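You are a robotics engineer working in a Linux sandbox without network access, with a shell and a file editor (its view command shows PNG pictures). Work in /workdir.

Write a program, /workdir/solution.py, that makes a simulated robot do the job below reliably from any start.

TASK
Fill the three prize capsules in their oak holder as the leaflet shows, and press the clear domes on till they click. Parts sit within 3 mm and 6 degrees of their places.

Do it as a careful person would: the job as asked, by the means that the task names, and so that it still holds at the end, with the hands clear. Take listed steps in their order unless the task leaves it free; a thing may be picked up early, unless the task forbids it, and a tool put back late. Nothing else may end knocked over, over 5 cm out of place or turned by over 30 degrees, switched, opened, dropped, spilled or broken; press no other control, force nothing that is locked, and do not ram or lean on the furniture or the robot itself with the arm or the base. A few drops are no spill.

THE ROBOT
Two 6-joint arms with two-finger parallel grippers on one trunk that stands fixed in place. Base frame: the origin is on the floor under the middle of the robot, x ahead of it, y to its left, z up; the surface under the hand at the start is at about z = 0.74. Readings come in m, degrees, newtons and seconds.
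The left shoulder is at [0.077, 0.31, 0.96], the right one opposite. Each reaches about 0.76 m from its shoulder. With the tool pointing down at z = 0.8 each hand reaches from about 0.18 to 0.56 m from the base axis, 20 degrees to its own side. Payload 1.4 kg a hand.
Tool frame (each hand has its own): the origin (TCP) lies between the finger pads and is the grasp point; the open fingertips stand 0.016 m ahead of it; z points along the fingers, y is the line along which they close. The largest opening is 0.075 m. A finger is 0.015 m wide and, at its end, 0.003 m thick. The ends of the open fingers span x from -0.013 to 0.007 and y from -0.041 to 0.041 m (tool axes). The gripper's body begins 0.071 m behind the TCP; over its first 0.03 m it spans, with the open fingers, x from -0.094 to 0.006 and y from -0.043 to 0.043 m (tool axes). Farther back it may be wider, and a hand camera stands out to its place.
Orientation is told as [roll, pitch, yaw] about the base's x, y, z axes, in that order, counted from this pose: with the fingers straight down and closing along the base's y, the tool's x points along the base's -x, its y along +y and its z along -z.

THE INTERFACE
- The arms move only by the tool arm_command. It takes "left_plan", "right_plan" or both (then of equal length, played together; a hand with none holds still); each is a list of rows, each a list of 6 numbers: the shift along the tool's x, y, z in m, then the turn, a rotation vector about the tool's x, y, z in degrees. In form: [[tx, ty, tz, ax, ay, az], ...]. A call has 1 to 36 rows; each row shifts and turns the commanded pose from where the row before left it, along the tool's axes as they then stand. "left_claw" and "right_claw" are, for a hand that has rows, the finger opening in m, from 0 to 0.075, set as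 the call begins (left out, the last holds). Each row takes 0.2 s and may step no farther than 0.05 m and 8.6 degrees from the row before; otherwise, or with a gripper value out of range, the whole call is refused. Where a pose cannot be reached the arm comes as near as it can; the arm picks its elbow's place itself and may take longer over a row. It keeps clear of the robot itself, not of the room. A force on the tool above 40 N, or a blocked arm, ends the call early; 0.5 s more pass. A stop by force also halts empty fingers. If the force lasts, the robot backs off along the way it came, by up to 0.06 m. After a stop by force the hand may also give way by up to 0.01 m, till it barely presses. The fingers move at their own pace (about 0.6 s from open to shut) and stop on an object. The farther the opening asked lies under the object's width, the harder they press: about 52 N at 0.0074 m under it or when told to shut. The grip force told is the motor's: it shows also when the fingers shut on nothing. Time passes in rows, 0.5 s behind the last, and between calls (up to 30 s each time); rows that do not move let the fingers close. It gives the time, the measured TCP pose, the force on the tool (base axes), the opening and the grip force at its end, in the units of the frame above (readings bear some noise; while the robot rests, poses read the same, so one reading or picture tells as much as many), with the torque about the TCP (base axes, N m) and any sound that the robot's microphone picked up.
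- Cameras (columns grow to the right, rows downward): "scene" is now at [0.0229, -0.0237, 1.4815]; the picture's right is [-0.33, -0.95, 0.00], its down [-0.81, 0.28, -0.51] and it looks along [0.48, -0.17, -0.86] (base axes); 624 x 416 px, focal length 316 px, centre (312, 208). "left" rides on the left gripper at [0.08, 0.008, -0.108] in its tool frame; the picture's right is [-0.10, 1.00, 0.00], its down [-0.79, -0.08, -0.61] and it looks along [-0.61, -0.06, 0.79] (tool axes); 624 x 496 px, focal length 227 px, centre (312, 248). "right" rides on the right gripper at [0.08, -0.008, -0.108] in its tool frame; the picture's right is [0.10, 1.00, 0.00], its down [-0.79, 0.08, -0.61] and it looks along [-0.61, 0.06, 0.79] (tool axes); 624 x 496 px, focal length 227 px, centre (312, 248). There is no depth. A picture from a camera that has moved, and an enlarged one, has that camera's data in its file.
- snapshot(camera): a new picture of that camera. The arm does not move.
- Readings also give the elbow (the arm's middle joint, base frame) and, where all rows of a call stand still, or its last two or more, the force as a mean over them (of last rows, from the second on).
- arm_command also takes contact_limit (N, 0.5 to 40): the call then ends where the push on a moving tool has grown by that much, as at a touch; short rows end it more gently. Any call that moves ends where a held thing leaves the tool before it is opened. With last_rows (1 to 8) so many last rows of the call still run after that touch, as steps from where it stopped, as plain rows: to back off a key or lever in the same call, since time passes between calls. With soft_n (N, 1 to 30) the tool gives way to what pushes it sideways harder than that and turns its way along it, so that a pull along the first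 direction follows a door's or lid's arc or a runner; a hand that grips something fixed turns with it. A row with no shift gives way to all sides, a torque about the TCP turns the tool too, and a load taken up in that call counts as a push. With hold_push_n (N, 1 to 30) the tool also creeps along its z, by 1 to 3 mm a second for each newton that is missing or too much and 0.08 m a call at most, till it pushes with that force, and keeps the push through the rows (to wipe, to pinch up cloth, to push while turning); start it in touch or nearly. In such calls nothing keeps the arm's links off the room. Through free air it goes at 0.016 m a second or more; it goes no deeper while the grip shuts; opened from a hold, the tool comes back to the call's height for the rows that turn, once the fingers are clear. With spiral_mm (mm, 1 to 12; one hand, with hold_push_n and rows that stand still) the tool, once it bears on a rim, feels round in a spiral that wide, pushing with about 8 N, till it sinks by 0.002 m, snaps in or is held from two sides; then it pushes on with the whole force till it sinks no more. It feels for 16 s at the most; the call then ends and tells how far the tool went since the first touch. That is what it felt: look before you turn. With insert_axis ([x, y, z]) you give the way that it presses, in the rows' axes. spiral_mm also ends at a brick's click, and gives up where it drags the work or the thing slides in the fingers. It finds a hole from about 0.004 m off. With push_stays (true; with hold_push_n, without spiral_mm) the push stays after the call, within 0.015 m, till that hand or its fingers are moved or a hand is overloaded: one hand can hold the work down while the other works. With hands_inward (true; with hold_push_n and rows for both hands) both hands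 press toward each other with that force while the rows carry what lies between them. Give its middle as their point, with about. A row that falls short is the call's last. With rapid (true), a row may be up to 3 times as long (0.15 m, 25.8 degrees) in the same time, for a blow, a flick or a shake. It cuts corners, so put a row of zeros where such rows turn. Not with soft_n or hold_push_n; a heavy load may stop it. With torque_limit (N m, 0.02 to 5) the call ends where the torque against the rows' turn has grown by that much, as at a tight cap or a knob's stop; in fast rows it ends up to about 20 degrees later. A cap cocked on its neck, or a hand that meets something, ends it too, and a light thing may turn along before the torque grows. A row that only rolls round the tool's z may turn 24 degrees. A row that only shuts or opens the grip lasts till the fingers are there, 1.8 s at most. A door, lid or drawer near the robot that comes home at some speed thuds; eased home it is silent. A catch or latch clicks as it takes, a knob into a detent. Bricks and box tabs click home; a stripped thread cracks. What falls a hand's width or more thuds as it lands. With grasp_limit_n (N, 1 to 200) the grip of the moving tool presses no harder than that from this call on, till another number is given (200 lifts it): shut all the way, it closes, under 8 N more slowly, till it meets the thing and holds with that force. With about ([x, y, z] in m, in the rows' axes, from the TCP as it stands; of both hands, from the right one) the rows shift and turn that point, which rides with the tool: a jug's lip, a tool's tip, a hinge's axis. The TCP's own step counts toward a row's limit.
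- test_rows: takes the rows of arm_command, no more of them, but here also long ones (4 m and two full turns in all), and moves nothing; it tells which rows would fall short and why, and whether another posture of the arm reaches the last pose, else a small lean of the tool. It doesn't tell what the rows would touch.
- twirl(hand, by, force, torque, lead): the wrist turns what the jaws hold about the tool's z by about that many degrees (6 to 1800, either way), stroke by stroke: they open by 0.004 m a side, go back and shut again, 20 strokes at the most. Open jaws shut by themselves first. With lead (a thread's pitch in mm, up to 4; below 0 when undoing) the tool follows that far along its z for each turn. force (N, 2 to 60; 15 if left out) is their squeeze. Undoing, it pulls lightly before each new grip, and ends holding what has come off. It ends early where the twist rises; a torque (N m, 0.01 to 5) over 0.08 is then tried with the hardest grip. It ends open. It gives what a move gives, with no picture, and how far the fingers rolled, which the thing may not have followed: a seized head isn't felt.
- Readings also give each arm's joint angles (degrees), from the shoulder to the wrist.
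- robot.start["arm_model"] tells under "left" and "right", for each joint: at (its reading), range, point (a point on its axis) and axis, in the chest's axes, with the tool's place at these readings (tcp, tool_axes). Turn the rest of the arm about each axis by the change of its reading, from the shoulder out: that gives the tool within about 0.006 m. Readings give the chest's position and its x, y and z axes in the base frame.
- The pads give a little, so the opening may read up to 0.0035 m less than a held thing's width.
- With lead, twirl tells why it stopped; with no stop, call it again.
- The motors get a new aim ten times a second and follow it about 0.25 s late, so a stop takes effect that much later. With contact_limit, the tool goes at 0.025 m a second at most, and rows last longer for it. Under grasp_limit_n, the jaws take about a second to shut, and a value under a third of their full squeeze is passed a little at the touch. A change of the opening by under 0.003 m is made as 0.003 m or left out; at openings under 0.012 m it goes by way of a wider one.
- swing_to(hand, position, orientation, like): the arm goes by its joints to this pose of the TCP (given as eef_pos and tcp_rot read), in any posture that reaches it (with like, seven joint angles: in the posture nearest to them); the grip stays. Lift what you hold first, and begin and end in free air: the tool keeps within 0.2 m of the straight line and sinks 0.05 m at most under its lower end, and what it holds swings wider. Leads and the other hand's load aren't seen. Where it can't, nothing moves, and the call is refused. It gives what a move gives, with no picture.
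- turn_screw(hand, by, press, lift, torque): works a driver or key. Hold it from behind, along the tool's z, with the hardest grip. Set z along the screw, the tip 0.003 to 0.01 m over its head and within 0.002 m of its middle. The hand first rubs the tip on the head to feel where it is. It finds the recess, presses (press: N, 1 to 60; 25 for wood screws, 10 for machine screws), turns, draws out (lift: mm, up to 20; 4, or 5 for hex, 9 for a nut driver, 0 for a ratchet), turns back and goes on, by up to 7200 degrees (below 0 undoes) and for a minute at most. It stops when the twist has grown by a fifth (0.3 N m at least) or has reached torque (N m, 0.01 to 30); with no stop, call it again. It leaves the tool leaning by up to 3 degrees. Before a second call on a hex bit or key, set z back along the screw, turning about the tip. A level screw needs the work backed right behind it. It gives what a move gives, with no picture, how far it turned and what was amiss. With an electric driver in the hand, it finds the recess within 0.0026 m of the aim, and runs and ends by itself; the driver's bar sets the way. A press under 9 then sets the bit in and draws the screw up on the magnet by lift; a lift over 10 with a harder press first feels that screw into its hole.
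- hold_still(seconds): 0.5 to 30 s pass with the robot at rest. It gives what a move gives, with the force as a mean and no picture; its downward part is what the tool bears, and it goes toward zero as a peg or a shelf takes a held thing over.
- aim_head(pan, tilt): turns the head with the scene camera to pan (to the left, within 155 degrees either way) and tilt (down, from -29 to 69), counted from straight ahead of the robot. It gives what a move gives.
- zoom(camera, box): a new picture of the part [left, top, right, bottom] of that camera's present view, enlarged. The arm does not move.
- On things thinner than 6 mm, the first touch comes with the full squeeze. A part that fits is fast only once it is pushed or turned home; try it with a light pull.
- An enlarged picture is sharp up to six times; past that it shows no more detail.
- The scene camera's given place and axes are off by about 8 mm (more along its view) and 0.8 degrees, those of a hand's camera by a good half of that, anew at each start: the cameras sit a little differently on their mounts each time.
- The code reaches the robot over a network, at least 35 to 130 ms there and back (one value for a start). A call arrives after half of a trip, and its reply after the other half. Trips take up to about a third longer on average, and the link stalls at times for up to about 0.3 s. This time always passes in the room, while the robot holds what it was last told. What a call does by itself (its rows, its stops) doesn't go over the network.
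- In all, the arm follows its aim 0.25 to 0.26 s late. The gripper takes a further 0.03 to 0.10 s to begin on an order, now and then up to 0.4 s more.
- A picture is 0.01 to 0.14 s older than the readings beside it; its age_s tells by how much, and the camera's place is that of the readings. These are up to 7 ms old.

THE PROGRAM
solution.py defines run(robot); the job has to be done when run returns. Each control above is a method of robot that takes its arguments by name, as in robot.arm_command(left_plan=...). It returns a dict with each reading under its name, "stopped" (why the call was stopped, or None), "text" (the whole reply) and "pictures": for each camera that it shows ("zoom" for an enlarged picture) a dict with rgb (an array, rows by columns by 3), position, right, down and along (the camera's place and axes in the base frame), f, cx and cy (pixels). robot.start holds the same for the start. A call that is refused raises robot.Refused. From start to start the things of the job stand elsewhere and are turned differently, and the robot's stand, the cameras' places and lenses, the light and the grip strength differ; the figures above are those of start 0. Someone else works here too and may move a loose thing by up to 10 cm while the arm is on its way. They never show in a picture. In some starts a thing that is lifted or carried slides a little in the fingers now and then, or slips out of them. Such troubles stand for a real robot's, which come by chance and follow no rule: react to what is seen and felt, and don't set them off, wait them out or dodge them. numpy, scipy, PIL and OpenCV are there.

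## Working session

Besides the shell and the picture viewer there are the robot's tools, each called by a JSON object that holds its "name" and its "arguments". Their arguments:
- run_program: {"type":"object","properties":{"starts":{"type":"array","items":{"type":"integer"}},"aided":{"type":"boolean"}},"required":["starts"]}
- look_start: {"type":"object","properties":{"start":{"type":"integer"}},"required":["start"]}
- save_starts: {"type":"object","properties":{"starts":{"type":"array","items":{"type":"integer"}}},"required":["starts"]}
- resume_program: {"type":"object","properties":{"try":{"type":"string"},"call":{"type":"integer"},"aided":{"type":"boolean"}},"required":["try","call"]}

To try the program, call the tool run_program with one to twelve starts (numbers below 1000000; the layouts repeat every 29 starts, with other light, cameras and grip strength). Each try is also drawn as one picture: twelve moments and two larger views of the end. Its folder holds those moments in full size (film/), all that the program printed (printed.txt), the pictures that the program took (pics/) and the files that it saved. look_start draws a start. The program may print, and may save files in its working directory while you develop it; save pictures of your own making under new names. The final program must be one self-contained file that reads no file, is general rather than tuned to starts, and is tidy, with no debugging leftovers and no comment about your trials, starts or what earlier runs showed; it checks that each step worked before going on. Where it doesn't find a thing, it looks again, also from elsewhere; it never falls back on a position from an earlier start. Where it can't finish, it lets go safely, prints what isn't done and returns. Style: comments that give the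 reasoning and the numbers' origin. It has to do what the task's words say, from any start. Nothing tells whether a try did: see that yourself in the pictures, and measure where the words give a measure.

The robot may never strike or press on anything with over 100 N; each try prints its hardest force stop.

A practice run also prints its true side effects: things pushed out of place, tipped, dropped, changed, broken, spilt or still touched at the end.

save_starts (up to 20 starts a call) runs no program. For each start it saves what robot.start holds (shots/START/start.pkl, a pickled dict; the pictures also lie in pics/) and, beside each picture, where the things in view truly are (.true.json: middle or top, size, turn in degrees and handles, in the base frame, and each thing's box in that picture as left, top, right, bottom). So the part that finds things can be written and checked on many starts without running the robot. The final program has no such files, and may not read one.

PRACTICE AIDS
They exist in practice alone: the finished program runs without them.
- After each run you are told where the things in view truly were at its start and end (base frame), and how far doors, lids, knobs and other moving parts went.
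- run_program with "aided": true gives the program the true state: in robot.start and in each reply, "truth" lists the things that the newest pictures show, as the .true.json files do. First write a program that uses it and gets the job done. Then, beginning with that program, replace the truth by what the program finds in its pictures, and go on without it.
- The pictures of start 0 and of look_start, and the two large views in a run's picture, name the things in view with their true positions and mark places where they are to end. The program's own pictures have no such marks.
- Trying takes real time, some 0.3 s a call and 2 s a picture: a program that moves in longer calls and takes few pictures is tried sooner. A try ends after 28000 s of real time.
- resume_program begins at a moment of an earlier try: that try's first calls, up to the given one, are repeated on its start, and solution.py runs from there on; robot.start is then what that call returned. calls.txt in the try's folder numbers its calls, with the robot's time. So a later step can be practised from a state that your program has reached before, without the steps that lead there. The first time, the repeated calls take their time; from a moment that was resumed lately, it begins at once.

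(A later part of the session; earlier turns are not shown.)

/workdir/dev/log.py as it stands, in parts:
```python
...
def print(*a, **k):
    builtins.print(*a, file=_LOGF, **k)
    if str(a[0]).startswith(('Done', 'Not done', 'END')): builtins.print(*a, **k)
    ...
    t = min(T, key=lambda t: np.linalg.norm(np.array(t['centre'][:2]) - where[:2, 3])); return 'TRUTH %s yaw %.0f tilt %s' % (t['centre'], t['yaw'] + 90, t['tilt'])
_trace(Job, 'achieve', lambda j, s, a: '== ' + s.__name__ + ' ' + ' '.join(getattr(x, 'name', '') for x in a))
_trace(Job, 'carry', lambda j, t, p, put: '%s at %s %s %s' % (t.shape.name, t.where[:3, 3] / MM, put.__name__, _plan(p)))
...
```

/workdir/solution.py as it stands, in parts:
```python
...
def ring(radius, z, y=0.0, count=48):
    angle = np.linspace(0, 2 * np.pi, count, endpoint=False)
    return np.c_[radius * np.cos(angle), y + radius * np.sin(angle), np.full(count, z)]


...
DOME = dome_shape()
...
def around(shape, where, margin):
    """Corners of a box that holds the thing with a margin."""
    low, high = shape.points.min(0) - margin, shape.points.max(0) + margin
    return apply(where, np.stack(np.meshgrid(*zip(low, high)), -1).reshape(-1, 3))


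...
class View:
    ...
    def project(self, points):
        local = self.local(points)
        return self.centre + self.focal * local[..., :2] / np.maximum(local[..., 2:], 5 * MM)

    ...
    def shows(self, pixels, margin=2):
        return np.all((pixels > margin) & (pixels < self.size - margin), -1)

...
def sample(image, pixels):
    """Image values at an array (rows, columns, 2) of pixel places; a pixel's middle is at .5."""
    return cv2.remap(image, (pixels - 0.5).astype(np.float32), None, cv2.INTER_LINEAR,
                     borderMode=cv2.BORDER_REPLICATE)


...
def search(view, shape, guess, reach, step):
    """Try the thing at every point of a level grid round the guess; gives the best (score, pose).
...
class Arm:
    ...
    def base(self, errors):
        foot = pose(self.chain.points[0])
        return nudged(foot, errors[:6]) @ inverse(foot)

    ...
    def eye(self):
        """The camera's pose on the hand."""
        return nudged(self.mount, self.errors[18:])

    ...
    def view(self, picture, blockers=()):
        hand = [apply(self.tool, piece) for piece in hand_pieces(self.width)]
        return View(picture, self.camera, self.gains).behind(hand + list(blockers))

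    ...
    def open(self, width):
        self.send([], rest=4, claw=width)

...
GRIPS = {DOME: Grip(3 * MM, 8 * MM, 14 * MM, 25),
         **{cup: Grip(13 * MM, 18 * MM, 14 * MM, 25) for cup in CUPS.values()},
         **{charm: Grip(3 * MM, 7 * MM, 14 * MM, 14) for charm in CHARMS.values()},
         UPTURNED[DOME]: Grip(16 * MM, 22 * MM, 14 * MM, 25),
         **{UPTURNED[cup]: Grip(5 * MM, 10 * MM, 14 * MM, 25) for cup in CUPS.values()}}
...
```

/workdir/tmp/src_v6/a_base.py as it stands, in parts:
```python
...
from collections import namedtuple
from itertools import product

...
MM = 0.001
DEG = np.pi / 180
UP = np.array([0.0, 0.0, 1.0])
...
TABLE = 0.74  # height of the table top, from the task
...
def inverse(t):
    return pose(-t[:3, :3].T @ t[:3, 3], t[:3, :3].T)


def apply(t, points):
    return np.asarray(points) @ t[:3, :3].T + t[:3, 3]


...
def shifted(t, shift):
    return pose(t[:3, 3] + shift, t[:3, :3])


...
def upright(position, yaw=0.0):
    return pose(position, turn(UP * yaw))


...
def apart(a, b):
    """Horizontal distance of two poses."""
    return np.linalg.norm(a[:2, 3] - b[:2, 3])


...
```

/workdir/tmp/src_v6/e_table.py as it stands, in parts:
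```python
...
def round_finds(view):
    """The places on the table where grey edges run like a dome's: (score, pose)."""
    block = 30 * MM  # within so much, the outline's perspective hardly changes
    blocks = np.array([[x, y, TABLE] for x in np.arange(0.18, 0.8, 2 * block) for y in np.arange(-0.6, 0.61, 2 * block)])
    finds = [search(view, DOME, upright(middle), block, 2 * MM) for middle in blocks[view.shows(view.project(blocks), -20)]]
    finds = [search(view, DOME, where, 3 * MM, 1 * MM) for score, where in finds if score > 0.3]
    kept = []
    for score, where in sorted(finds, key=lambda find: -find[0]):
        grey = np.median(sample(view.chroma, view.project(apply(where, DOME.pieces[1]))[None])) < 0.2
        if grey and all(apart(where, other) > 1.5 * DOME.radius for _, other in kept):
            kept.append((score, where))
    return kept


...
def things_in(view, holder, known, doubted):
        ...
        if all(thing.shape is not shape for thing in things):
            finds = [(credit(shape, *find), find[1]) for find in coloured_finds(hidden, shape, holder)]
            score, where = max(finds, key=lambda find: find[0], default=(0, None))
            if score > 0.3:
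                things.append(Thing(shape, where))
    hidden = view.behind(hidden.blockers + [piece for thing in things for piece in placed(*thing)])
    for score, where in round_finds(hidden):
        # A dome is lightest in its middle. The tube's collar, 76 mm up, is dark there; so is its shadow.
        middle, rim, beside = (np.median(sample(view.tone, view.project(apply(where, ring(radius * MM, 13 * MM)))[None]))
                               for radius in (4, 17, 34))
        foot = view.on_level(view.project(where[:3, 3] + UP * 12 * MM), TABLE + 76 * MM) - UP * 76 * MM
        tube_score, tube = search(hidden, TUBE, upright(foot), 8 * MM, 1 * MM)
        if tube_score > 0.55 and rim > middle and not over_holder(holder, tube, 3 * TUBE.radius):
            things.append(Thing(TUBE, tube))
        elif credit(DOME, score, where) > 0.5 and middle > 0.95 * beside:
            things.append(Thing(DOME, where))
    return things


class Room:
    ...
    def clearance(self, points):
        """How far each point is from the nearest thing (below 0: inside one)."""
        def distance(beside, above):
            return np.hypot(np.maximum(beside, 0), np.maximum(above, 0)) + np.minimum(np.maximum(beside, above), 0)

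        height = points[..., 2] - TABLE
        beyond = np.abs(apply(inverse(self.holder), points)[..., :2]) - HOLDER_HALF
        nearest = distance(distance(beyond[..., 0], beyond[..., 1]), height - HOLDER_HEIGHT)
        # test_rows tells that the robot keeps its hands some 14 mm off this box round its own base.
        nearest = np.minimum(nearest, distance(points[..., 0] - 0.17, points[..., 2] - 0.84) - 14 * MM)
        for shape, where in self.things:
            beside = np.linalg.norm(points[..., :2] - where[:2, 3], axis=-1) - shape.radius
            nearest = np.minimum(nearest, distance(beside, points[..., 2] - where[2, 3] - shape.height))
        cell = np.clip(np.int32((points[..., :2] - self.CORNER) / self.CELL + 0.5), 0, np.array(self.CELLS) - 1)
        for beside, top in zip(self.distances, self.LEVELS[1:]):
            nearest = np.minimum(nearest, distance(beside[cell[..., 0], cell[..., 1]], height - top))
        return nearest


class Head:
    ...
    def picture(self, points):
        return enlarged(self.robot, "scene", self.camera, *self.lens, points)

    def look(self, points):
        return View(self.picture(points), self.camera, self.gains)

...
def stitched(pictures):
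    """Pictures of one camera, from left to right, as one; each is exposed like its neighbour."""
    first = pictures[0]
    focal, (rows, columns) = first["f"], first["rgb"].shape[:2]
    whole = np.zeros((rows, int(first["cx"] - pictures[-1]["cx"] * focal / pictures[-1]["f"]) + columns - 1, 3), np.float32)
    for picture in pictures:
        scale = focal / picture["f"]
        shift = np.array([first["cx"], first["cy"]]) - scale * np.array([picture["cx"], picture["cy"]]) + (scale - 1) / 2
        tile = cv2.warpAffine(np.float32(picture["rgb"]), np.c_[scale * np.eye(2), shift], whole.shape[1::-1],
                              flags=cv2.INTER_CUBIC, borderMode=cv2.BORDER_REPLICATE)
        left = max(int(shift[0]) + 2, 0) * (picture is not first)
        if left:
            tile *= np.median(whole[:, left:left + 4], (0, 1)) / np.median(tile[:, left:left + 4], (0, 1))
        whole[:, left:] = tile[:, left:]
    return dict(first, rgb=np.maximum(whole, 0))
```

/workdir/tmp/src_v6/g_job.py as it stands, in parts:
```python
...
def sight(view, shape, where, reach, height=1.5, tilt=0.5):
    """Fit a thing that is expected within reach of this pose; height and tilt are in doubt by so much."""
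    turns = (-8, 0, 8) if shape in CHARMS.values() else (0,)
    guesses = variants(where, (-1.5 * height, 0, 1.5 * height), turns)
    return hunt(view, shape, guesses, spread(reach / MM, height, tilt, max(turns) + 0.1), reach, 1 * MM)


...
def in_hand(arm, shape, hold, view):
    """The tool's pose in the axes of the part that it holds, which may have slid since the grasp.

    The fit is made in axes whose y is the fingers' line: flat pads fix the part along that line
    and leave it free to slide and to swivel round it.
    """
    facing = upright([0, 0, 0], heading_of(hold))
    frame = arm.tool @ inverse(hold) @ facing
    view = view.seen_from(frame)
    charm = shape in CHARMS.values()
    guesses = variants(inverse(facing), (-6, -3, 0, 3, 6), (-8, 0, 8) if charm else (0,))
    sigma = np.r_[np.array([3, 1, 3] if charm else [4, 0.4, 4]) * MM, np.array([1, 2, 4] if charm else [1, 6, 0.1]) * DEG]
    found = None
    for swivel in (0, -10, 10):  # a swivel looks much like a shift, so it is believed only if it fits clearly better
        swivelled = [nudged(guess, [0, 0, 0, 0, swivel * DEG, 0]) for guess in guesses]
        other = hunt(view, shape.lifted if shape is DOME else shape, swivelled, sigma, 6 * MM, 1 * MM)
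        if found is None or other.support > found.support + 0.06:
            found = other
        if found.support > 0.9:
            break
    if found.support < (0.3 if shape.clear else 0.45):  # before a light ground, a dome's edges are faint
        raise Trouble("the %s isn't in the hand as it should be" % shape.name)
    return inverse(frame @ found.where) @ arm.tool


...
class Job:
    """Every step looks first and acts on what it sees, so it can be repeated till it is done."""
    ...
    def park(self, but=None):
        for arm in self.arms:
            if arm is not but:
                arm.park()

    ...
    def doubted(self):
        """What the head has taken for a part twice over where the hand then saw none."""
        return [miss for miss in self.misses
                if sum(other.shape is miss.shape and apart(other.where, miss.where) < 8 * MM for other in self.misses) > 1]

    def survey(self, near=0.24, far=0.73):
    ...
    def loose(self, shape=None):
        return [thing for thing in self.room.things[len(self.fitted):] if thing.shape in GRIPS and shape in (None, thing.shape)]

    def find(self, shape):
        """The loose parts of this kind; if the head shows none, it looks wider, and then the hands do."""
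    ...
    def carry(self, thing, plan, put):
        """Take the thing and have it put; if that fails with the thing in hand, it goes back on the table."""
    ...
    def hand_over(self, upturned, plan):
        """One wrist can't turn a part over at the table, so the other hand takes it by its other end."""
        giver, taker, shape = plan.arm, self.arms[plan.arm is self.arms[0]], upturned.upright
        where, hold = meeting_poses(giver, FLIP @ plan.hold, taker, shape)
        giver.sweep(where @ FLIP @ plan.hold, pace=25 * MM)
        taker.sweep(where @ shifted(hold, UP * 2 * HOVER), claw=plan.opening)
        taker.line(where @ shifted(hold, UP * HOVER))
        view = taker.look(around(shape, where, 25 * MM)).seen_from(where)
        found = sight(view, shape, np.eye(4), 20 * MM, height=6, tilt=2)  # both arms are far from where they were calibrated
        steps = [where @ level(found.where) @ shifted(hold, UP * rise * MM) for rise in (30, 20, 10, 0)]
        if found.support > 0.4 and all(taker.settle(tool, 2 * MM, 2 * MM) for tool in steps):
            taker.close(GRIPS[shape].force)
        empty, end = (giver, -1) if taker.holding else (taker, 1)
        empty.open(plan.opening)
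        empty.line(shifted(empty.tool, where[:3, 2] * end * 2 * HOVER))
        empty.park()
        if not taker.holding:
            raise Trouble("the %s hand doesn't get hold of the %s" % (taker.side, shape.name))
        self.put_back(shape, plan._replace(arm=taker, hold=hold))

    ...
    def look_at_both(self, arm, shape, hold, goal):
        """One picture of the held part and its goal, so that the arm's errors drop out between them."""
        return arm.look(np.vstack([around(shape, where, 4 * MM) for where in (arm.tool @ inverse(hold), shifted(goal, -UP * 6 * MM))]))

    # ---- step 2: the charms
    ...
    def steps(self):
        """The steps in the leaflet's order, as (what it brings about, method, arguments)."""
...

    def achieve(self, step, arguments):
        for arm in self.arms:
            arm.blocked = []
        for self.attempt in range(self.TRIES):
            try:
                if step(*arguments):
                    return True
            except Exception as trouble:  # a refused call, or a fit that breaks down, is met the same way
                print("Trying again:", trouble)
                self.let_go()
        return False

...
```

View /workdir/tmp/m.png

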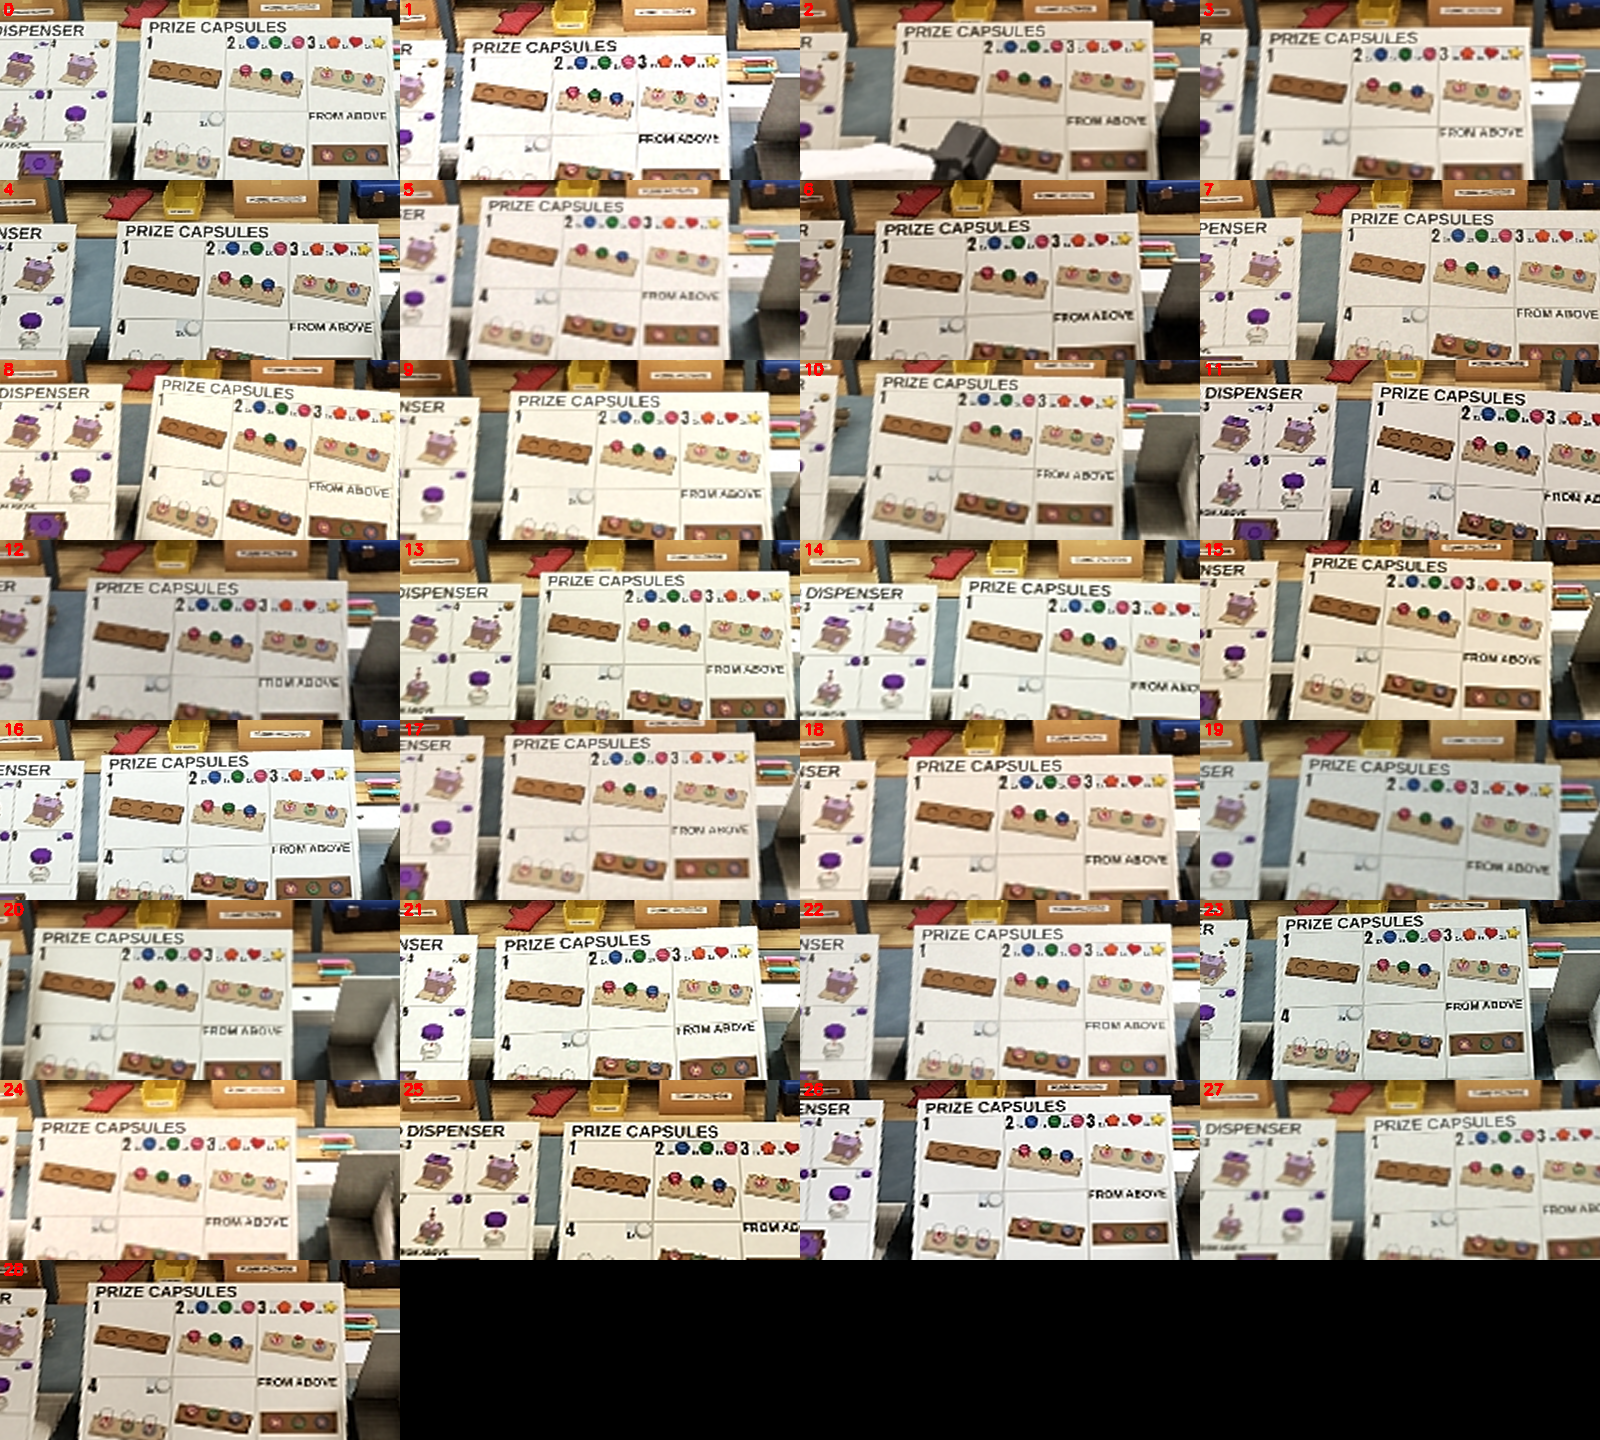

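```bash
cd /workdir && python3 - <<'E'
def edit(p,pairs):
    s=open(p).read()
    for a,b in pairs:
        assert s.count(a)==1,(p,a,s.count(a))
        s=s.replace(a,b)
    open(p,'w').write(s)
edit('src/e_table.py',[
('''    blocks = np.array([[x, y, TABLE] for x in np.arange(0.18, 0.8, 2 * block) for y in np.arange(-0.6, 0.61, 2 * block)])
    finds = [search(view, DOME, upright(middle), block, 2 * MM) for middle in blocks[view.shows(view.project(blocks), -20)]]
''','''    middles = np.array(list(product(np.arange(0.18, 0.8, 2 * block), np.arange(-0.6, 0.61, 2 * block), [TABLE])))
    middles = middles[view.shows(view.project(middles), -20)]
    finds = [search(view, DOME, upright(middle), block, 2 * MM) for middle in middles]
'''),
('''        middle, rim, beside = (np.median(sample(view.tone, view.project(apply(where, ring(radius * MM, 13 * MM)))[None]))
                               for radius in (4, 17, 34))
''','''        rings = [view.project(apply(where, ring(radius * MM, 13 * MM))) for radius in (4, 17, 34)]
        middle, rim, beside = (np.median(sample(view.tone, pixels[None])) for pixels in rings)
'''),
('''    whole = np.zeros((rows, int(first["cx"] - pictures[-1]["cx"] * focal / pictures[-1]["f"]) + columns - 1, 3), np.float32)
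''','''    last_start = int(first["cx"] - pictures[-1]["cx"] * focal / pictures[-1]["f"])
    whole = np.zeros((rows, last_start + columns - 1, 3), np.float32)
'''),
('''        shift = np.array([first["cx"], first["cy"]]) - scale * np.array([picture["cx"], picture["cy"]]) + (scale - 1) / 2
''','''        shift = np.array([first[centre] - scale * picture[centre] for centre in ("cx", "cy")]) + (scale - 1) / 2
'''),
('''        # test_rows tells that the robot keeps its hands some 14 mm off this box round its own base.
''','''        # The robot keeps its hands some 14 mm off this box round its own base (sizes from test_rows).
'''),
])
edit('src/g_job.py',[
('''    sigma = np.r_[np.array([3, 1, 3] if charm else [4, 0.4, 4]) * MM, np.array([1, 2, 4] if charm else [1, 6, 0.1]) * DEG]
''','''    sigma = np.repeat([MM, DEG], 3) * ([3, 1, 3, 1, 2, 4] if charm else [4, 0.4, 4, 1, 6, 0.1])
'''),
('''        return [miss for miss in self.misses
                if sum(other.shape is miss.shape and apart(other.where, miss.where) < 8 * MM for other in self.misses) > 1]
''','''        return [first for first, second in combinations(self.misses, 2)
                if first.shape is second.shape and apart(first.where, second.where) < 8 * MM]
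'''),
('''        return [thing for thing in self.room.things[len(self.fitted):] if thing.shape in GRIPS and shape in (None, thing.shape)]
''','''        return [thing for thing in self.room.things[len(self.fitted):]
                if thing.shape in GRIPS and shape in (None, thing.shape)]
'''),
('''        found = sight(view, shape, np.eye(4), 20 * MM, height=6, tilt=2)  # both arms are far from where they were calibrated
''','''        found = sight(view, shape, np.eye(4), 20 * MM, height=6, tilt=2)  # the arms aren't calibrated up here
'''),
('''        return arm.look(np.vstack([around(shape, where, 4 * MM) for where in (arm.tool @ inverse(hold), shifted(goal, -UP * 6 * MM))]))
''','''        both = arm.tool @ inverse(hold), shifted(goal, -UP * 6 * MM)
        return arm.look(np.vstack([around(shape, where, 4 * MM) for where in both]))
'''),
])
edit('src/a_base.py',[('from itertools import product','from itertools import combinations, product')])
s=open('src/g_job.py').read()
s=s[:s.index("    def achieve(self")]+'''    def achieve(self, step, arguments=()):
        """Repeat the step till it tells that its aim is met; gives whether it did."""
        for arm in self.arms:
            arm.blocked = []
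        for attempt in range(self.TRIES):
            self.attempt = attempt
            try:
                self.let_go()
                if step(*arguments):
                    return True
            except Exception as trouble:  # a refused call, or a fit that breaks down, is met the same way
                print("Trying again:", trouble)
        return False

    def let_go(self):
        """Whatever the fingers are still shut on stands on something, as carry() puts a part back first."""
        for arm in self.arms:
            if arm.holding:
                arm.open(arm.width + 10 * MM)

    def withdraw(self):
        self.park()
        return True


def run(robot):
    job = Job(robot)
    for aim, step, arguments in job.steps():
        if not job.achieve(step, arguments):
            job.faults.append(aim + ", and what comes after it")
            break
    if not job.achieve(job.withdraw):
        job.faults.append("the hands clear")
    print("Not done: %s." % "; ".join(job.faults) if job.faults else "Done: three capsules filled and clicked shut.")
'''
open('src/g_job.py','w').write(s)
E
sed -i "s/_trace(Job, 'achieve', lambda j, s, a: /_trace(Job, 'achieve', lambda j, s, a=(): /" dev/log.py
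awk 'length>120{print FILENAME":"FNR": "length}' src/*.py; dev/build.sh; python3 -m pyflakes solution.py 2>&1 | head; grep -nE "^(def|class) |^    def " solution.py | sed -E 's/.*(def|class) ([A-Za-z_]+).*/\2/' | sort -u | while read n; do c=$(grep -cw "$n" solution.py); [ $c -lt 2 ] && echo "unused? $n"; done; dev/build.sh dev/log.py
```

```text
python3.13: No module named pyflakes
unused? tilt_of
```

{"name": "run_program", "arguments": {"starts": [117,118,119,120,121,122,123,124,125,126]}}

```text
start 117: the program ran to its end; ended at 1051 s after 578 calls; force stops 0; side effects: none; picture: runs/068_start117/film.png
truly, at the start (base frame, m): capsule cup middle [0.278, 0.215, 0.754], turned 48.0 degrees; puffy star charm middle [0.59, 0.282, 0.746], turned 76.0 degrees; capsule cup middle [0.422, 0.224, 0.754], turned 36.0 degrees; puffy heart charm middle [0.385, -0.135, 0.746], turned 124.0 degrees; capsule cup middle [0.571, 0.404, 0.754], turned -153.0 degrees; puffy flower charm middle [0.473, 0.36, 0.746], turned 7.0 degrees; capsule dome middle [0.339, 0.066, 0.754], turned 111.0 degrees; capsule dome middle [0.563, -0.272, 0.754], turned -7.0 degrees; capsule dome middle [0.538, -0.083, 0.754], turned -39.0 degrees; gumball bead middle [0.425, 0.495, 0.764], turned -90.0 degrees; dispenser tube middle [0.505, 0.445, 0.781], turned -90.0 degrees; gumball bead middle [0.425, 0.545, 0.764], turned -90.0 degrees; bead rest middle [0.425, 0.545, 0.747], turned -90.0 degrees; dispenser lid middle [0.505, 0.52, 0.746], turned -90.0 degrees; gumball bead middle [0.425, 0.595, 0.764], turned -90.0 degrees
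truly, at the end (base frame, m): capsule cup middle [0.46, 0.144, 0.765], turned -18.0 degrees; puffy star charm middle [0.46, 0.144, 0.76], turned -92.0 degrees; capsule cup middle [0.46, 0.07, 0.765], turned 40.0 degrees; puffy heart charm middle [0.459, 0.068, 0.76], turned -87.0 degrees; capsule cup middle [0.461, -0.004, 0.765], turned 180.0 degrees; puffy flower charm middle [0.461, -0.003, 0.76], turned -88.0 degrees; capsule dome middle [0.46, 0.144, 0.787], turned 140.0 degrees; capsule dome middle [0.46, 0.07, 0.787], turned 41.0 degrees; capsule dome middle [0.461, -0.004, 0.787], turned -16.0 degrees; gumball bead middle [0.425, 0.495, 0.764], turned -90.0 degrees; gumball bead middle [0.425, 0.545, 0.764], turned -90.0 degrees; gumball bead middle [0.425, 0.595, 0.764], turned -90.0 degrees; bead rest middle [0.425, 0.545, 0.747], turned -90.0 degrees; dispenser tube middle [0.505, 0.445, 0.781], turned -90.0 degrees; dispenser lid middle [0.505, 0.52, 0.746], turned -90.0 degrees; catch cup middle [0.505, 0.595, 0.749], turned -90.0 degrees
EXC NoneType: None

Done: three capsules filled and clicked shut.
END calls 578 t 1051.2 cpu 104

start 118: the program ran to its end; ended at 1166 s after 636 calls; force stops 0; side effects: none; picture: runs/068_start118/film.png
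truly, at the start (base frame, m): capsule cup middle [0.48, 0.258, 0.754], turned -154.0 degrees; puffy star charm middle [0.542, 0.088, 0.746], turned -23.0 degrees; capsule cup middle [0.425, 0.371, 0.754], turned -136.0 degrees; puffy heart charm middle [0.375, 0.146, 0.746], turned 9.0 degrees; capsule cup middle [0.64, 0.143, 0.754], turned -78.0 degrees; puffy flower charm middle [0.385, -0.111, 0.746], turned -123.0 degrees; capsule dome middle [0.542, -0.018, 0.754], turned -100.0 degrees; capsule dome middle [0.375, -0.225, 0.754], turned 42.0 degrees; capsule dome middle [0.519, -0.107, 0.754], turned -122.0 degrees; dispenser tube middle [0.505, 0.445, 0.781], turned -90.0 degrees; gumball bead middle [0.425, 0.495, 0.764], turned -90.0 degrees; puffy butterfly charm middle [0.551, 0.04, 0.746], turned -78.0 degrees; gumball bead middle [0.425, 0.545, 0.764], turned -90.0 degrees; bead rest middle [0.425, 0.545, 0.747], turned -90.0 degrees; dispenser lid middle [0.505, 0.52, 0.746], turned -90.0 degrees; gumball bead middle [0.425, 0.595, 0.764], turned -90.0 degrees
truly, at the end (base frame, m): capsule cup middle [0.459, 0.145, 0.765], turned -173.0 degrees; capsule cup middle [0.46, 0.069, 0.765], turned -177.0 degrees; puffy heart charm middle [0.46, 0.069, 0.76], turned -89.0 degrees; capsule cup middle [0.46, -0.005, 0.765], turned -110.0 degrees; puffy flower charm middle [0.46, -0.004, 0.76], turned -88.0 degrees; capsule dome middle [0.459, 0.145, 0.787], turned -80.0 degrees; capsule dome middle [0.46, -0.005, 0.787], turned 63.0 degrees; capsule dome middle [0.46, 0.069, 0.787], turned -104.0 degrees; gumball bead middle [0.425, 0.495, 0.764], turned -90.0 degrees; gumball bead middle [0.425, 0.545, 0.764], turned -90.0 degrees; gumball bead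 middle [0.425, 0.595, 0.764], turned -90.0 degrees; bead rest middle [0.425, 0.545, 0.747], turned -90.0 degrees; dispenser tube middle [0.505, 0.445, 0.781], turned -90.0 degrees; dispenser lid middle [0.505, 0.52, 0.746], turned -90.0 degrees; catch cup middle [0.505, 0.595, 0.749], turned -90.0 degrees
EXC NoneType: None

Done: three capsules filled and clicked shut.
END calls 636 t 1165.6 cpu 107

start 119: the program ran to its end; ended at 1153 s after 595 calls; force stops 0; side effects: none; picture: runs/068_start119/film.png
truly, at the start (base frame, m): capsule cup middle [0.342, 0.296, 0.754], turned -42.0 degrees; puffy star charm middle [0.531, -0.028, 0.746], turned 28.0 degrees; capsule cup middle [0.454, 0.291, 0.754], turned 119.0 degrees; puffy heart charm middle [0.357, 0.004, 0.746], turned 118.0 degrees; capsule cup middle [0.535, 0.244, 0.754], turned 60.0 degrees; puffy flower charm middle [0.34, 0.089, 0.746], turned 53.0 degrees; capsule dome middle [0.566, 0.117, 0.754], turned -143.0 degrees; capsule dome middle [0.502, -0.204, 0.754], turned 42.0 degrees; capsule dome middle [0.521, -0.094, 0.754], turned 71.0 degrees; gumball bead middle [0.425, 0.495, 0.764], turned -90.0 degrees; gumball bead middle [0.425, 0.545, 0.764], turned -90.0 degrees; bead rest middle [0.425, 0.545, 0.747], turned -90.0 degrees; dispenser lid middle [0.505, 0.52, 0.746], turned -90.0 degrees; gumball bead middle [0.425, 0.595, 0.764], turned -90.0 degrees; puffy butterfly charm middle [0.551, 0.04, 0.746], turned -78.0 degrees; catch cup middle [0.505, 0.595, 0.749], turned -90.0 degrees
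truly, at the end (base frame, m): capsule cup middle [0.459, 0.145, 0.765], turned -89.0 degrees; puffy star charm middle [0.46, 0.145, 0.76], turned -91.0 degrees; capsule cup middle [0.459, 0.07, 0.765], turned 91.0 degrees; puffy heart charm middle [0.458, 0.07, 0.76], turned -90.0 degrees; capsule cup middle [0.459, -0.005, 0.765], turned -19.0 degrees; puffy flower charm middle [0.46, -0.005, 0.76], turned -90.0 degrees; capsule dome middle [0.459, 0.145, 0.787], turned -145.0 degrees; capsule dome middle [0.459, 0.07, 0.787], turned 73.0 degrees; capsule dome middle [0.459, -0.005, 0.787], turned 103.0 degrees; gumball bead middle [0.425, 0.545, 0.764], turned -90.0 degrees; gumball bead middle [0.425, 0.495, 0.764], turned -90.0 degrees; gumball bead middle [0.425, 0.595, 0.764], turned -90.0 degrees; bead rest middle [0.425, 0.545, 0.747], turned -90.0 degrees; dispenser tube middle [0.505, 0.445, 0.781], turned -90.0 degrees; dispenser lid middle [0.505, 0.52, 0.746], turned -90.0 degrees; catch cup middle [0.505, 0.595, 0.749], turned -90.0 degrees
EXC NoneType: None

Done: three capsules filled and clicked shut.
END calls 595 t 1152.6 cpu 113

start 120: the program ran to its end; ended at 1629 s after 889 calls; force stops 0; side effects: none; picture: runs/068_start120/film.png
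truly, at the start (base frame, m): capsule cup middle [0.604, 0.35, 0.754], turned -121.0 degrees; capsule cup middle [0.399, 0.083, 0.754], turned -143.0 degrees; puffy heart charm middle [0.518, 0.133, 0.746], turned -27.0 degrees; capsule cup middle [0.479, 0.193, 0.754], turned -102.0 degrees; puffy flower charm middle [0.486, 0.263, 0.746], turned -54.0 degrees; capsule dome middle [0.529, -0.295, 0.754], turned 88.0 degrees; capsule dome middle [0.44, -0.161, 0.754], turned 103.0 degrees; capsule dome middle [0.372, -0.073, 0.754], turned -111.0 degrees; gumball bead middle [0.425, 0.495, 0.764], turned -90.0 degrees; gumball bead middle [0.425, 0.445, 0.764], turned -90.0 degrees; bead rest middle [0.425, 0.495, 0.747], turned -90.0 degrees; puffy butterfly charm middle [0.551, -0.01, 0.746], turned -78.0 degrees; dispenser tube middle [0.505, 0.395, 0.781], turned -90.0 degrees; dispenser lid middle [0.505, 0.47, 0.746], turned -90.0 degrees; catch cup middle [0.505, 0.545, 0.749], turned -90.0 degrees
truly, at the end (base frame, m): capsule cup middle [0.46, 0.095, 0.765], turned -142.0 degrees; capsule cup middle [0.459, 0.02, 0.765], turned -145.0 degrees; capsule cup middle [0.46, -0.054, 0.765], turned -117.0 degrees; puffy flower charm middle [0.461, -0.054, 0.76], turned -91.0 degrees; capsule dome middle [0.459, 0.02, 0.787], turned 126.0 degrees; capsule dome middle [0.46, -0.054, 0.787], turned 114.0 degrees; capsule dome middle [0.46, 0.095, 0.787], turned -88.0 degrees; gumball bead middle [0.425, 0.495, 0.764], turned -90.0 degrees; gumball bead middle [0.425, 0.545, 0.764], turned -90.0 degrees; gumball bead middle [0.425, 0.445, 0.764], turned -90.0 degrees; bead rest middle [0.425, 0.495, 0.747], turned -90.0 degrees; dispenser tube middle [0.505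, 0.395, 0.781], turned -90.0 degrees; catch cup middle [0.505, 0.545, 0.749], turned -90.0 degrees; dispenser lid middle [0.505, 0.47, 0.746], turned -90.0 degrees
EXC NoneType: None

Done: three capsules filled and clicked shut.
END calls 889 t 1629.3 cpu 137

start 121: the program ran to its end; ended at 1435 s after 740 calls; force stops 0; side effects: none; picture: runs/068_start121/film.png
truly, at the start (base frame, m): capsule cup middle [0.536, 0.311, 0.754], turned -22.0 degrees; puffy star charm middle [0.686, 0.099, 0.746], turned -76.0 degrees; capsule cup middle [0.395, 0.297, 0.754], turned -25.0 degrees; puffy heart charm middle [0.433, 0.109, 0.746], turned -69.0 degrees; capsule cup middle [0.493, 0.233, 0.754], turned -109.0 degrees; puffy flower charm middle [0.651, -0.13, 0.746], turned -22.0 degrees; capsule dome middle [0.576, 0.116, 0.754], turned 47.0 degrees; capsule dome middle [0.555, -0.151, 0.754], turned 55.0 degrees; capsule dome middle [0.542, -0.273, 0.754], turned 81.0 degrees; gumball bead middle [0.475, 0.495, 0.764], turned -90.0 degrees; gumball bead middle [0.475, 0.545, 0.764], turned -90.0 degrees; bead rest middle [0.475, 0.545, 0.747], turned -90.0 degrees; dispenser lid middle [0.555, 0.52, 0.746], turned -90.0 degrees; gumball bead middle [0.475, 0.595, 0.764], turned -90.0 degrees; puffy butterfly charm middle [0.601, 0.04, 0.746], turned -78.0 degrees; catch cup middle [0.555, 0.595, 0.749], turned -90.0 degrees
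truly, at the end (base frame, m): capsule cup middle [0.51, 0.144, 0.765], turned -41.0 degrees; capsule cup middle [0.51, 0.07, 0.765], turned -57.0 degrees; puffy heart charm middle [0.51, 0.071, 0.76], turned -92.0 degrees; capsule cup middle [0.51, -0.005, 0.765], turned -171.0 degrees; puffy flower charm middle [0.509, -0.004, 0.76], turned -91.0 degrees; capsule dome middle [0.51, 0.144, 0.787], turned 39.0 degrees; capsule dome middle [0.51, 0.07, 0.787], turned 78.0 degrees; capsule dome middle [0.51, -0.005, 0.787], turned 111.0 degrees; gumball bead middle [0.475, 0.545, 0.764], turned -90.0 degrees; gumball bead middle [0.475, 0.495, 0.764], turned -90.0 degrees; gumball bead middle [0.475, 0.595, 0.764], turned -90.0 degrees; bead rest middle [0.475, 0.545, 0.747], turned -90.0 degrees; dispenser tube middle [0.555, 0.445, 0.781], turned -90.0 degrees; dispenser lid middle [0.555, 0.52, 0.746], turned -90.0 degrees; catch cup middle [0.555, 0.595, 0.749], turned -90.0 degrees
EXC NoneType: None

Done: three capsules filled and clicked shut.
END calls 740 t 1434.8 cpu 116

start 122: the program ran to its end; ended at 1344 s after 705 calls; force stops 0; side effects: none; picture: runs/068_start122/film.png
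truly, at the start (base frame, m): capsule cup middle [0.496, 0.247, 0.754], turned 168.0 degrees; puffy star charm middle [0.38, 0.254, 0.746], turned -1.0 degrees; capsule cup middle [0.552, 0.127, 0.754], turned 0.0 degrees; puffy heart charm middle [0.416, 0.362, 0.746], turned -49.0 degrees; capsule cup middle [0.596, 0.229, 0.754], turned -60.0 degrees; puffy flower charm middle [0.526, -0.09, 0.746], turned 50.0 degrees; capsule dome middle [0.439, -0.178, 0.754], turned 125.0 degrees; capsule dome middle [0.558, -0.177, 0.754], turned 71.0 degrees; capsule dome middle [0.431, -0.273, 0.754], turned 4.0 degrees; puffy butterfly charm middle [0.551, 0.04, 0.746], turned -78.0 degrees; dispenser tube middle [0.505, 0.445, 0.781], turned -90.0 degrees; gumball bead middle [0.425, 0.495, 0.764], turned -90.0 degrees; gumball bead middle [0.425, 0.545, 0.764], turned -90.0 degrees; bead rest middle [0.425, 0.545, 0.747], turned -90.0 degrees; dispenser lid middle [0.505, 0.52, 0.746], turned -90.0 degrees
truly, at the end (base frame, m): capsule cup middle [0.459, 0.145, 0.765], turned 153.0 degrees; puffy star charm middle [0.46, 0.144, 0.76], turned -88.0 degrees; capsule cup middle [0.46, 0.069, 0.765], turned -18.0 degrees; puffy heart charm middle [0.46, 0.069, 0.76], turned -88.0 degrees; capsule cup middle [0.46, -0.004, 0.765], turned -149.0 degrees; puffy flower charm middle [0.459, -0.003, 0.76], turned -90.0 degrees; capsule dome middle [0.46, 0.069, 0.787], turned 151.0 degrees; capsule dome middle [0.459, 0.145, 0.787], turned 104.0 degrees; capsule dome middle [0.46, -0.004, 0.787], turned 35.0 degrees; gumball bead middle [0.425, 0.495, 0.764], turned -90.0 degrees; gumball bead middle [0.425, 0.545, 0.764], turned -90.0 degrees; gumball bead middle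 [0.425, 0.595, 0.764], turned -90.0 degrees; bead rest middle [0.425, 0.545, 0.747], turned -90.0 degrees; dispenser tube middle [0.505, 0.445, 0.781], turned -90.0 degrees; dispenser lid middle [0.505, 0.52, 0.746], turned -90.0 degrees; catch cup middle [0.505, 0.595, 0.749], turned -90.0 degrees
EXC NoneType: None

Done: three capsules filled and clicked shut.
END calls 705 t 1343.8 cpu 111

start 123: the program ran to its end; ended at 2476 s after 1349 calls; force stops 0; side effects: none; picture: runs/068_start123/film.png
truly, at the start (base frame, m): capsule cup middle [0.52, 0.079, 0.754], turned 38.0 degrees; puffy star charm middle [0.505, -0.241, 0.746], turned 42.0 degrees; capsule cup middle [0.599, -0.001, 0.754], turned 79.0 degrees; puffy heart charm middle [0.516, 0.159, 0.746], turned 115.0 degrees; capsule cup middle [0.321, 0.107, 0.754], turned 57.0 degrees; puffy flower charm middle [0.381, -0.13, 0.746], turned -40.0 degrees; capsule dome middle [0.612, -0.192, 0.754], turned 140.0 degrees; capsule dome middle [0.605, -0.296, 0.754], turned 110.0 degrees; capsule dome middle [0.402, -0.403, 0.754], turned 71.0 degrees; puffy butterfly charm middle [0.551, -0.06, 0.746], turned -78.0 degrees; dispenser tube middle [0.505, 0.345, 0.781], turned -90.0 degrees; gumball bead middle [0.425, 0.395, 0.764], turned -90.0 degrees
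truly, at the end (base frame, m): capsule cup middle [0.46, 0.046, 0.765], turned -31.0 degrees; puffy star charm middle [0.461, 0.046, 0.76], turned -89.0 degrees; capsule cup middle [0.461, -0.03, 0.765], turned 33.0 degrees; puffy heart charm middle [0.461, -0.03, 0.76], turned -91.0 degrees; capsule cup middle [0.459, -0.106, 0.765], turned 27.0 degrees; puffy flower charm middle [0.46, -0.104, 0.76], turned -91.0 degrees; capsule dome middle [0.612, -0.192, 0.754], turned 140.0 degrees; capsule dome middle [0.605, -0.296, 0.754], turned 110.0 degrees; capsule dome middle [0.46, 0.046, 0.788], turned 105.0 degrees; gumball bead middle [0.425, 0.495, 0.764], turned -90.0 degrees; gumball bead middle [0.425, 0.445, 0.764], turned -90.0 degrees; bead rest middle [0.425, 0.445, 0.747], turned -90.0 degrees; gumball bead middle [0.425, 0.395, 0.764], turned -90.0 degrees; catch cup middle [0.505, 0.495, 0.749], turned -90.0 degrees; dispenser lid middle [0.505, 0.42, 0.746], turned -90.0 degrees; dispenser tube middle [0.505, 0.345, 0.781], turned -90.0 degrees
EXC NoneType: None

Not done: a dome clicked on the pink cup, and what comes after it.
END calls 1349 t 2476.3 cpu 169

start 124: the program ran to its end; ended at 1552 s after 843 calls; force stops 0; side effects: none; picture: runs/068_start124/film.png
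truly, at the start (base frame, m): capsule cup middle [0.423, 0.043, 0.754], turned -169.0 degrees; puffy star charm middle [0.446, -0.208, 0.746], turned -53.0 degrees; capsule cup middle [0.367, 0.173, 0.754], turned 110.0 degrees; puffy heart charm middle [0.636, -0.005, 0.746], turned -90.0 degrees; capsule cup middle [0.572, 0.208, 0.754], turned -55.0 degrees; puffy flower charm middle [0.52, 0.141, 0.746], turned -36.0 degrees; capsule dome middle [0.456, -0.268, 0.754], turned 66.0 degrees; capsule dome middle [0.623, -0.394, 0.754], turned 155.0 degrees; capsule dome middle [0.427, -0.089, 0.754], turned 51.0 degrees; gumball bead middle [0.475, 0.395, 0.764], turned -90.0 degrees; dispenser tube middle [0.555, 0.345, 0.781], turned -90.0 degrees
truly, at the end (base frame, m): capsule cup middle [0.51, 0.044, 0.765], turned -164.0 degrees; puffy star charm middle [0.511, 0.044, 0.76], turned -88.0 degrees; capsule cup middle [0.51, -0.03, 0.765], turned 84.0 degrees; puffy heart charm middle [0.511, -0.029, 0.76], turned -90.0 degrees; capsule cup middle [0.51, -0.104, 0.765], turned -88.0 degrees; puffy flower charm middle [0.51, -0.104, 0.76], turned -89.0 degrees; capsule dome middle [0.51, -0.03, 0.787], turned 96.0 degrees; capsule dome middle [0.51, -0.104, 0.787], turned -169.0 degrees; capsule dome middle [0.51, 0.044, 0.787], turned 71.0 degrees; gumball bead middle [0.475, 0.495, 0.764], turned -90.0 degrees; gumball bead middle [0.475, 0.445, 0.764], turned -90.0 degrees; bead rest middle [0.475, 0.445, 0.747], turned -90.0 degrees; gumball bead middle [0.475, 0.395, 0.764], turned -90.0 degrees; catch cup middle [0.555, 0.495, 0.749], turned -90.0 degrees; dispenser lid middle [0.555, 0.42, 0.746], turned -90.0 degrees; dispenser tube middle [0.555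, 0.345, 0.781], turned -90.0 degrees
EXC NoneType: None

Done: three capsules filled and clicked shut.
END calls 843 t 1552.2 cpu 121

start 125: the program ran to its end; ended at 1515 s after 803 calls; force stops 0; side effects: none; picture: runs/068_start125/film.png
truly, at the start (base frame, m): capsule cup middle [0.37, 0.144, 0.754], turned -18.0 degrees; puffy star charm middle [0.585, 0.124, 0.746], turned 17.0 degrees; capsule cup middle [0.515, 0.2, 0.754], turned -42.0 degrees; puffy heart charm middle [0.414, -0.015, 0.746], turned 159.0 degrees; capsule cup middle [0.589, 0.37, 0.754], turned 12.0 degrees; puffy flower charm middle [0.631, -0.036, 0.746], turned 149.0 degrees; capsule dome middle [0.503, -0.216, 0.754], turned 133.0 degrees; capsule dome middle [0.61, 0.039, 0.754], turned 142.0 degrees; capsule dome middle [0.397, -0.119, 0.754], turned -133.0 degrees; puffy butterfly charm middle [0.551, -0.01, 0.746], turned -78.0 degrees; dispenser tube middle [0.505, 0.395, 0.781], turned -90.0 degrees; gumball bead middle [0.425, 0.445, 0.764], turned -90.0 degrees; gumball bead middle [0.425, 0.495, 0.764], turned -90.0 degrees; bead rest middle [0.425, 0.495, 0.747], turned -90.0 degrees
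truly, at the end (base frame, m): capsule cup middle [0.46, 0.095, 0.765], turned -10.0 degrees; puffy star charm middle [0.462, 0.095, 0.76], turned -89.0 degrees; capsule cup middle [0.461, 0.02, 0.765], turned -51.0 degrees; puffy heart charm middle [0.46, 0.019, 0.76], turned -89.0 degrees; capsule cup middle [0.46, -0.055, 0.765], turned -6.0 degrees; puffy flower charm middle [0.46, -0.054, 0.76], turned -90.0 degrees; capsule dome middle [0.461, 0.02, 0.787], turned 160.0 degrees; capsule dome middle [0.46, -0.055, 0.787], turned 135.0 degrees; capsule dome middle [0.46, 0.095, 0.787], turned -136.0 degrees; gumball bead middle [0.425, 0.495, 0.764], turned -90.0 degrees; gumball bead middle [0.425, 0.545, 0.764], turned -90.0 degrees; gumball bead middle [0.425, 0.445, 0.764], turned -90.0 degrees; bead rest middle [0.425, 0.495, 0.747], turned -90.0 degrees; dispenser tube middle [0.505, 0.395, 0.781], turned -90.0 degrees; dispenser lid middle [0.505, 0.47, 0.746], turned -90.0 degrees; catch cup middle [0.505, 0.545, 0.749], turned -90.0 degrees
EXC NoneType: None

Done: three capsules filled and clicked shut.
END calls 803 t 1514.8 cpu 155

start 126: the program ran to its end; ended at 1028 s after 491 calls; force stops 0; side effects: none; picture: runs/068_start126/film.png
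truly, at the start (base frame, m): capsule cup middle [0.578, 0.283, 0.754], turned -81.0 degrees; puffy star charm middle [0.36, 0.31, 0.746], turned -13.0 degrees; capsule cup middle [0.651, -0.001, 0.754], turned -21.0 degrees; puffy heart charm middle [0.669, 0.188, 0.746], turned 7.0 degrees; capsule cup middle [0.542, 0.387, 0.754], turned -171.0 degrees; puffy flower charm middle [0.382, 0.16, 0.746], turned -77.0 degrees; capsule dome middle [0.432, -0.133, 0.754], turned -168.0 degrees; capsule dome middle [0.511, -0.073, 0.754], turned 86.0 degrees; capsule dome middle [0.578, -0.104, 0.754], turned 74.0 degrees; puffy butterfly charm middle [0.601, 0.09, 0.746], turned -78.0 degrees; dispenser tube middle [0.555, 0.495, 0.781], turned -90.0 degrees; gumball bead middle [0.475, 0.545, 0.764], turned -90.0 degrees
truly, at the end (base frame, m): capsule cup middle [0.509, 0.194, 0.765], turned -90.0 degrees; puffy star charm middle [0.507, 0.194, 0.76], turned -85.0 degrees; capsule cup middle [0.51, 0.12, 0.765], turned -16.0 degrees; puffy heart charm middle [0.669, 0.188, 0.746], turned 7.0 degrees; capsule cup middle [0.509, 0.045, 0.765], turned 149.0 degrees; puffy flower charm middle [0.382, 0.16, 0.746], turned -77.0 degrees; capsule dome middle [0.432, -0.133, 0.754], turned -168.0 degrees; capsule dome middle [0.511, -0.073, 0.754], turned 86.0 degrees; capsule dome middle [0.578, -0.104, 0.754], turned 74.0 degrees; gumball bead middle [0.475, 0.545, 0.764], turned -90.0 degrees; gumball bead middle [0.475, 0.595, 0.764], turned -90.0 degrees; bead rest middle [0.475, 0.595, 0.747], turned -90.0 degrees; gumball bead middle [0.475, 0.645, 0.764], turned -90.0 degrees; dispenser tube middle [0.555, 0.495, 0.781], turned -90.0 degrees; dispenser lid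 middle [0.555, 0.57, 0.746], turned -90.0 degrees; catch cup middle [0.555, 0.645, 0.749], turned -90.0 degrees
EXC NoneType: None

Not done: the star in the pink cup, and what comes after it.
END calls 491 t 1028.4 cpu 167
```

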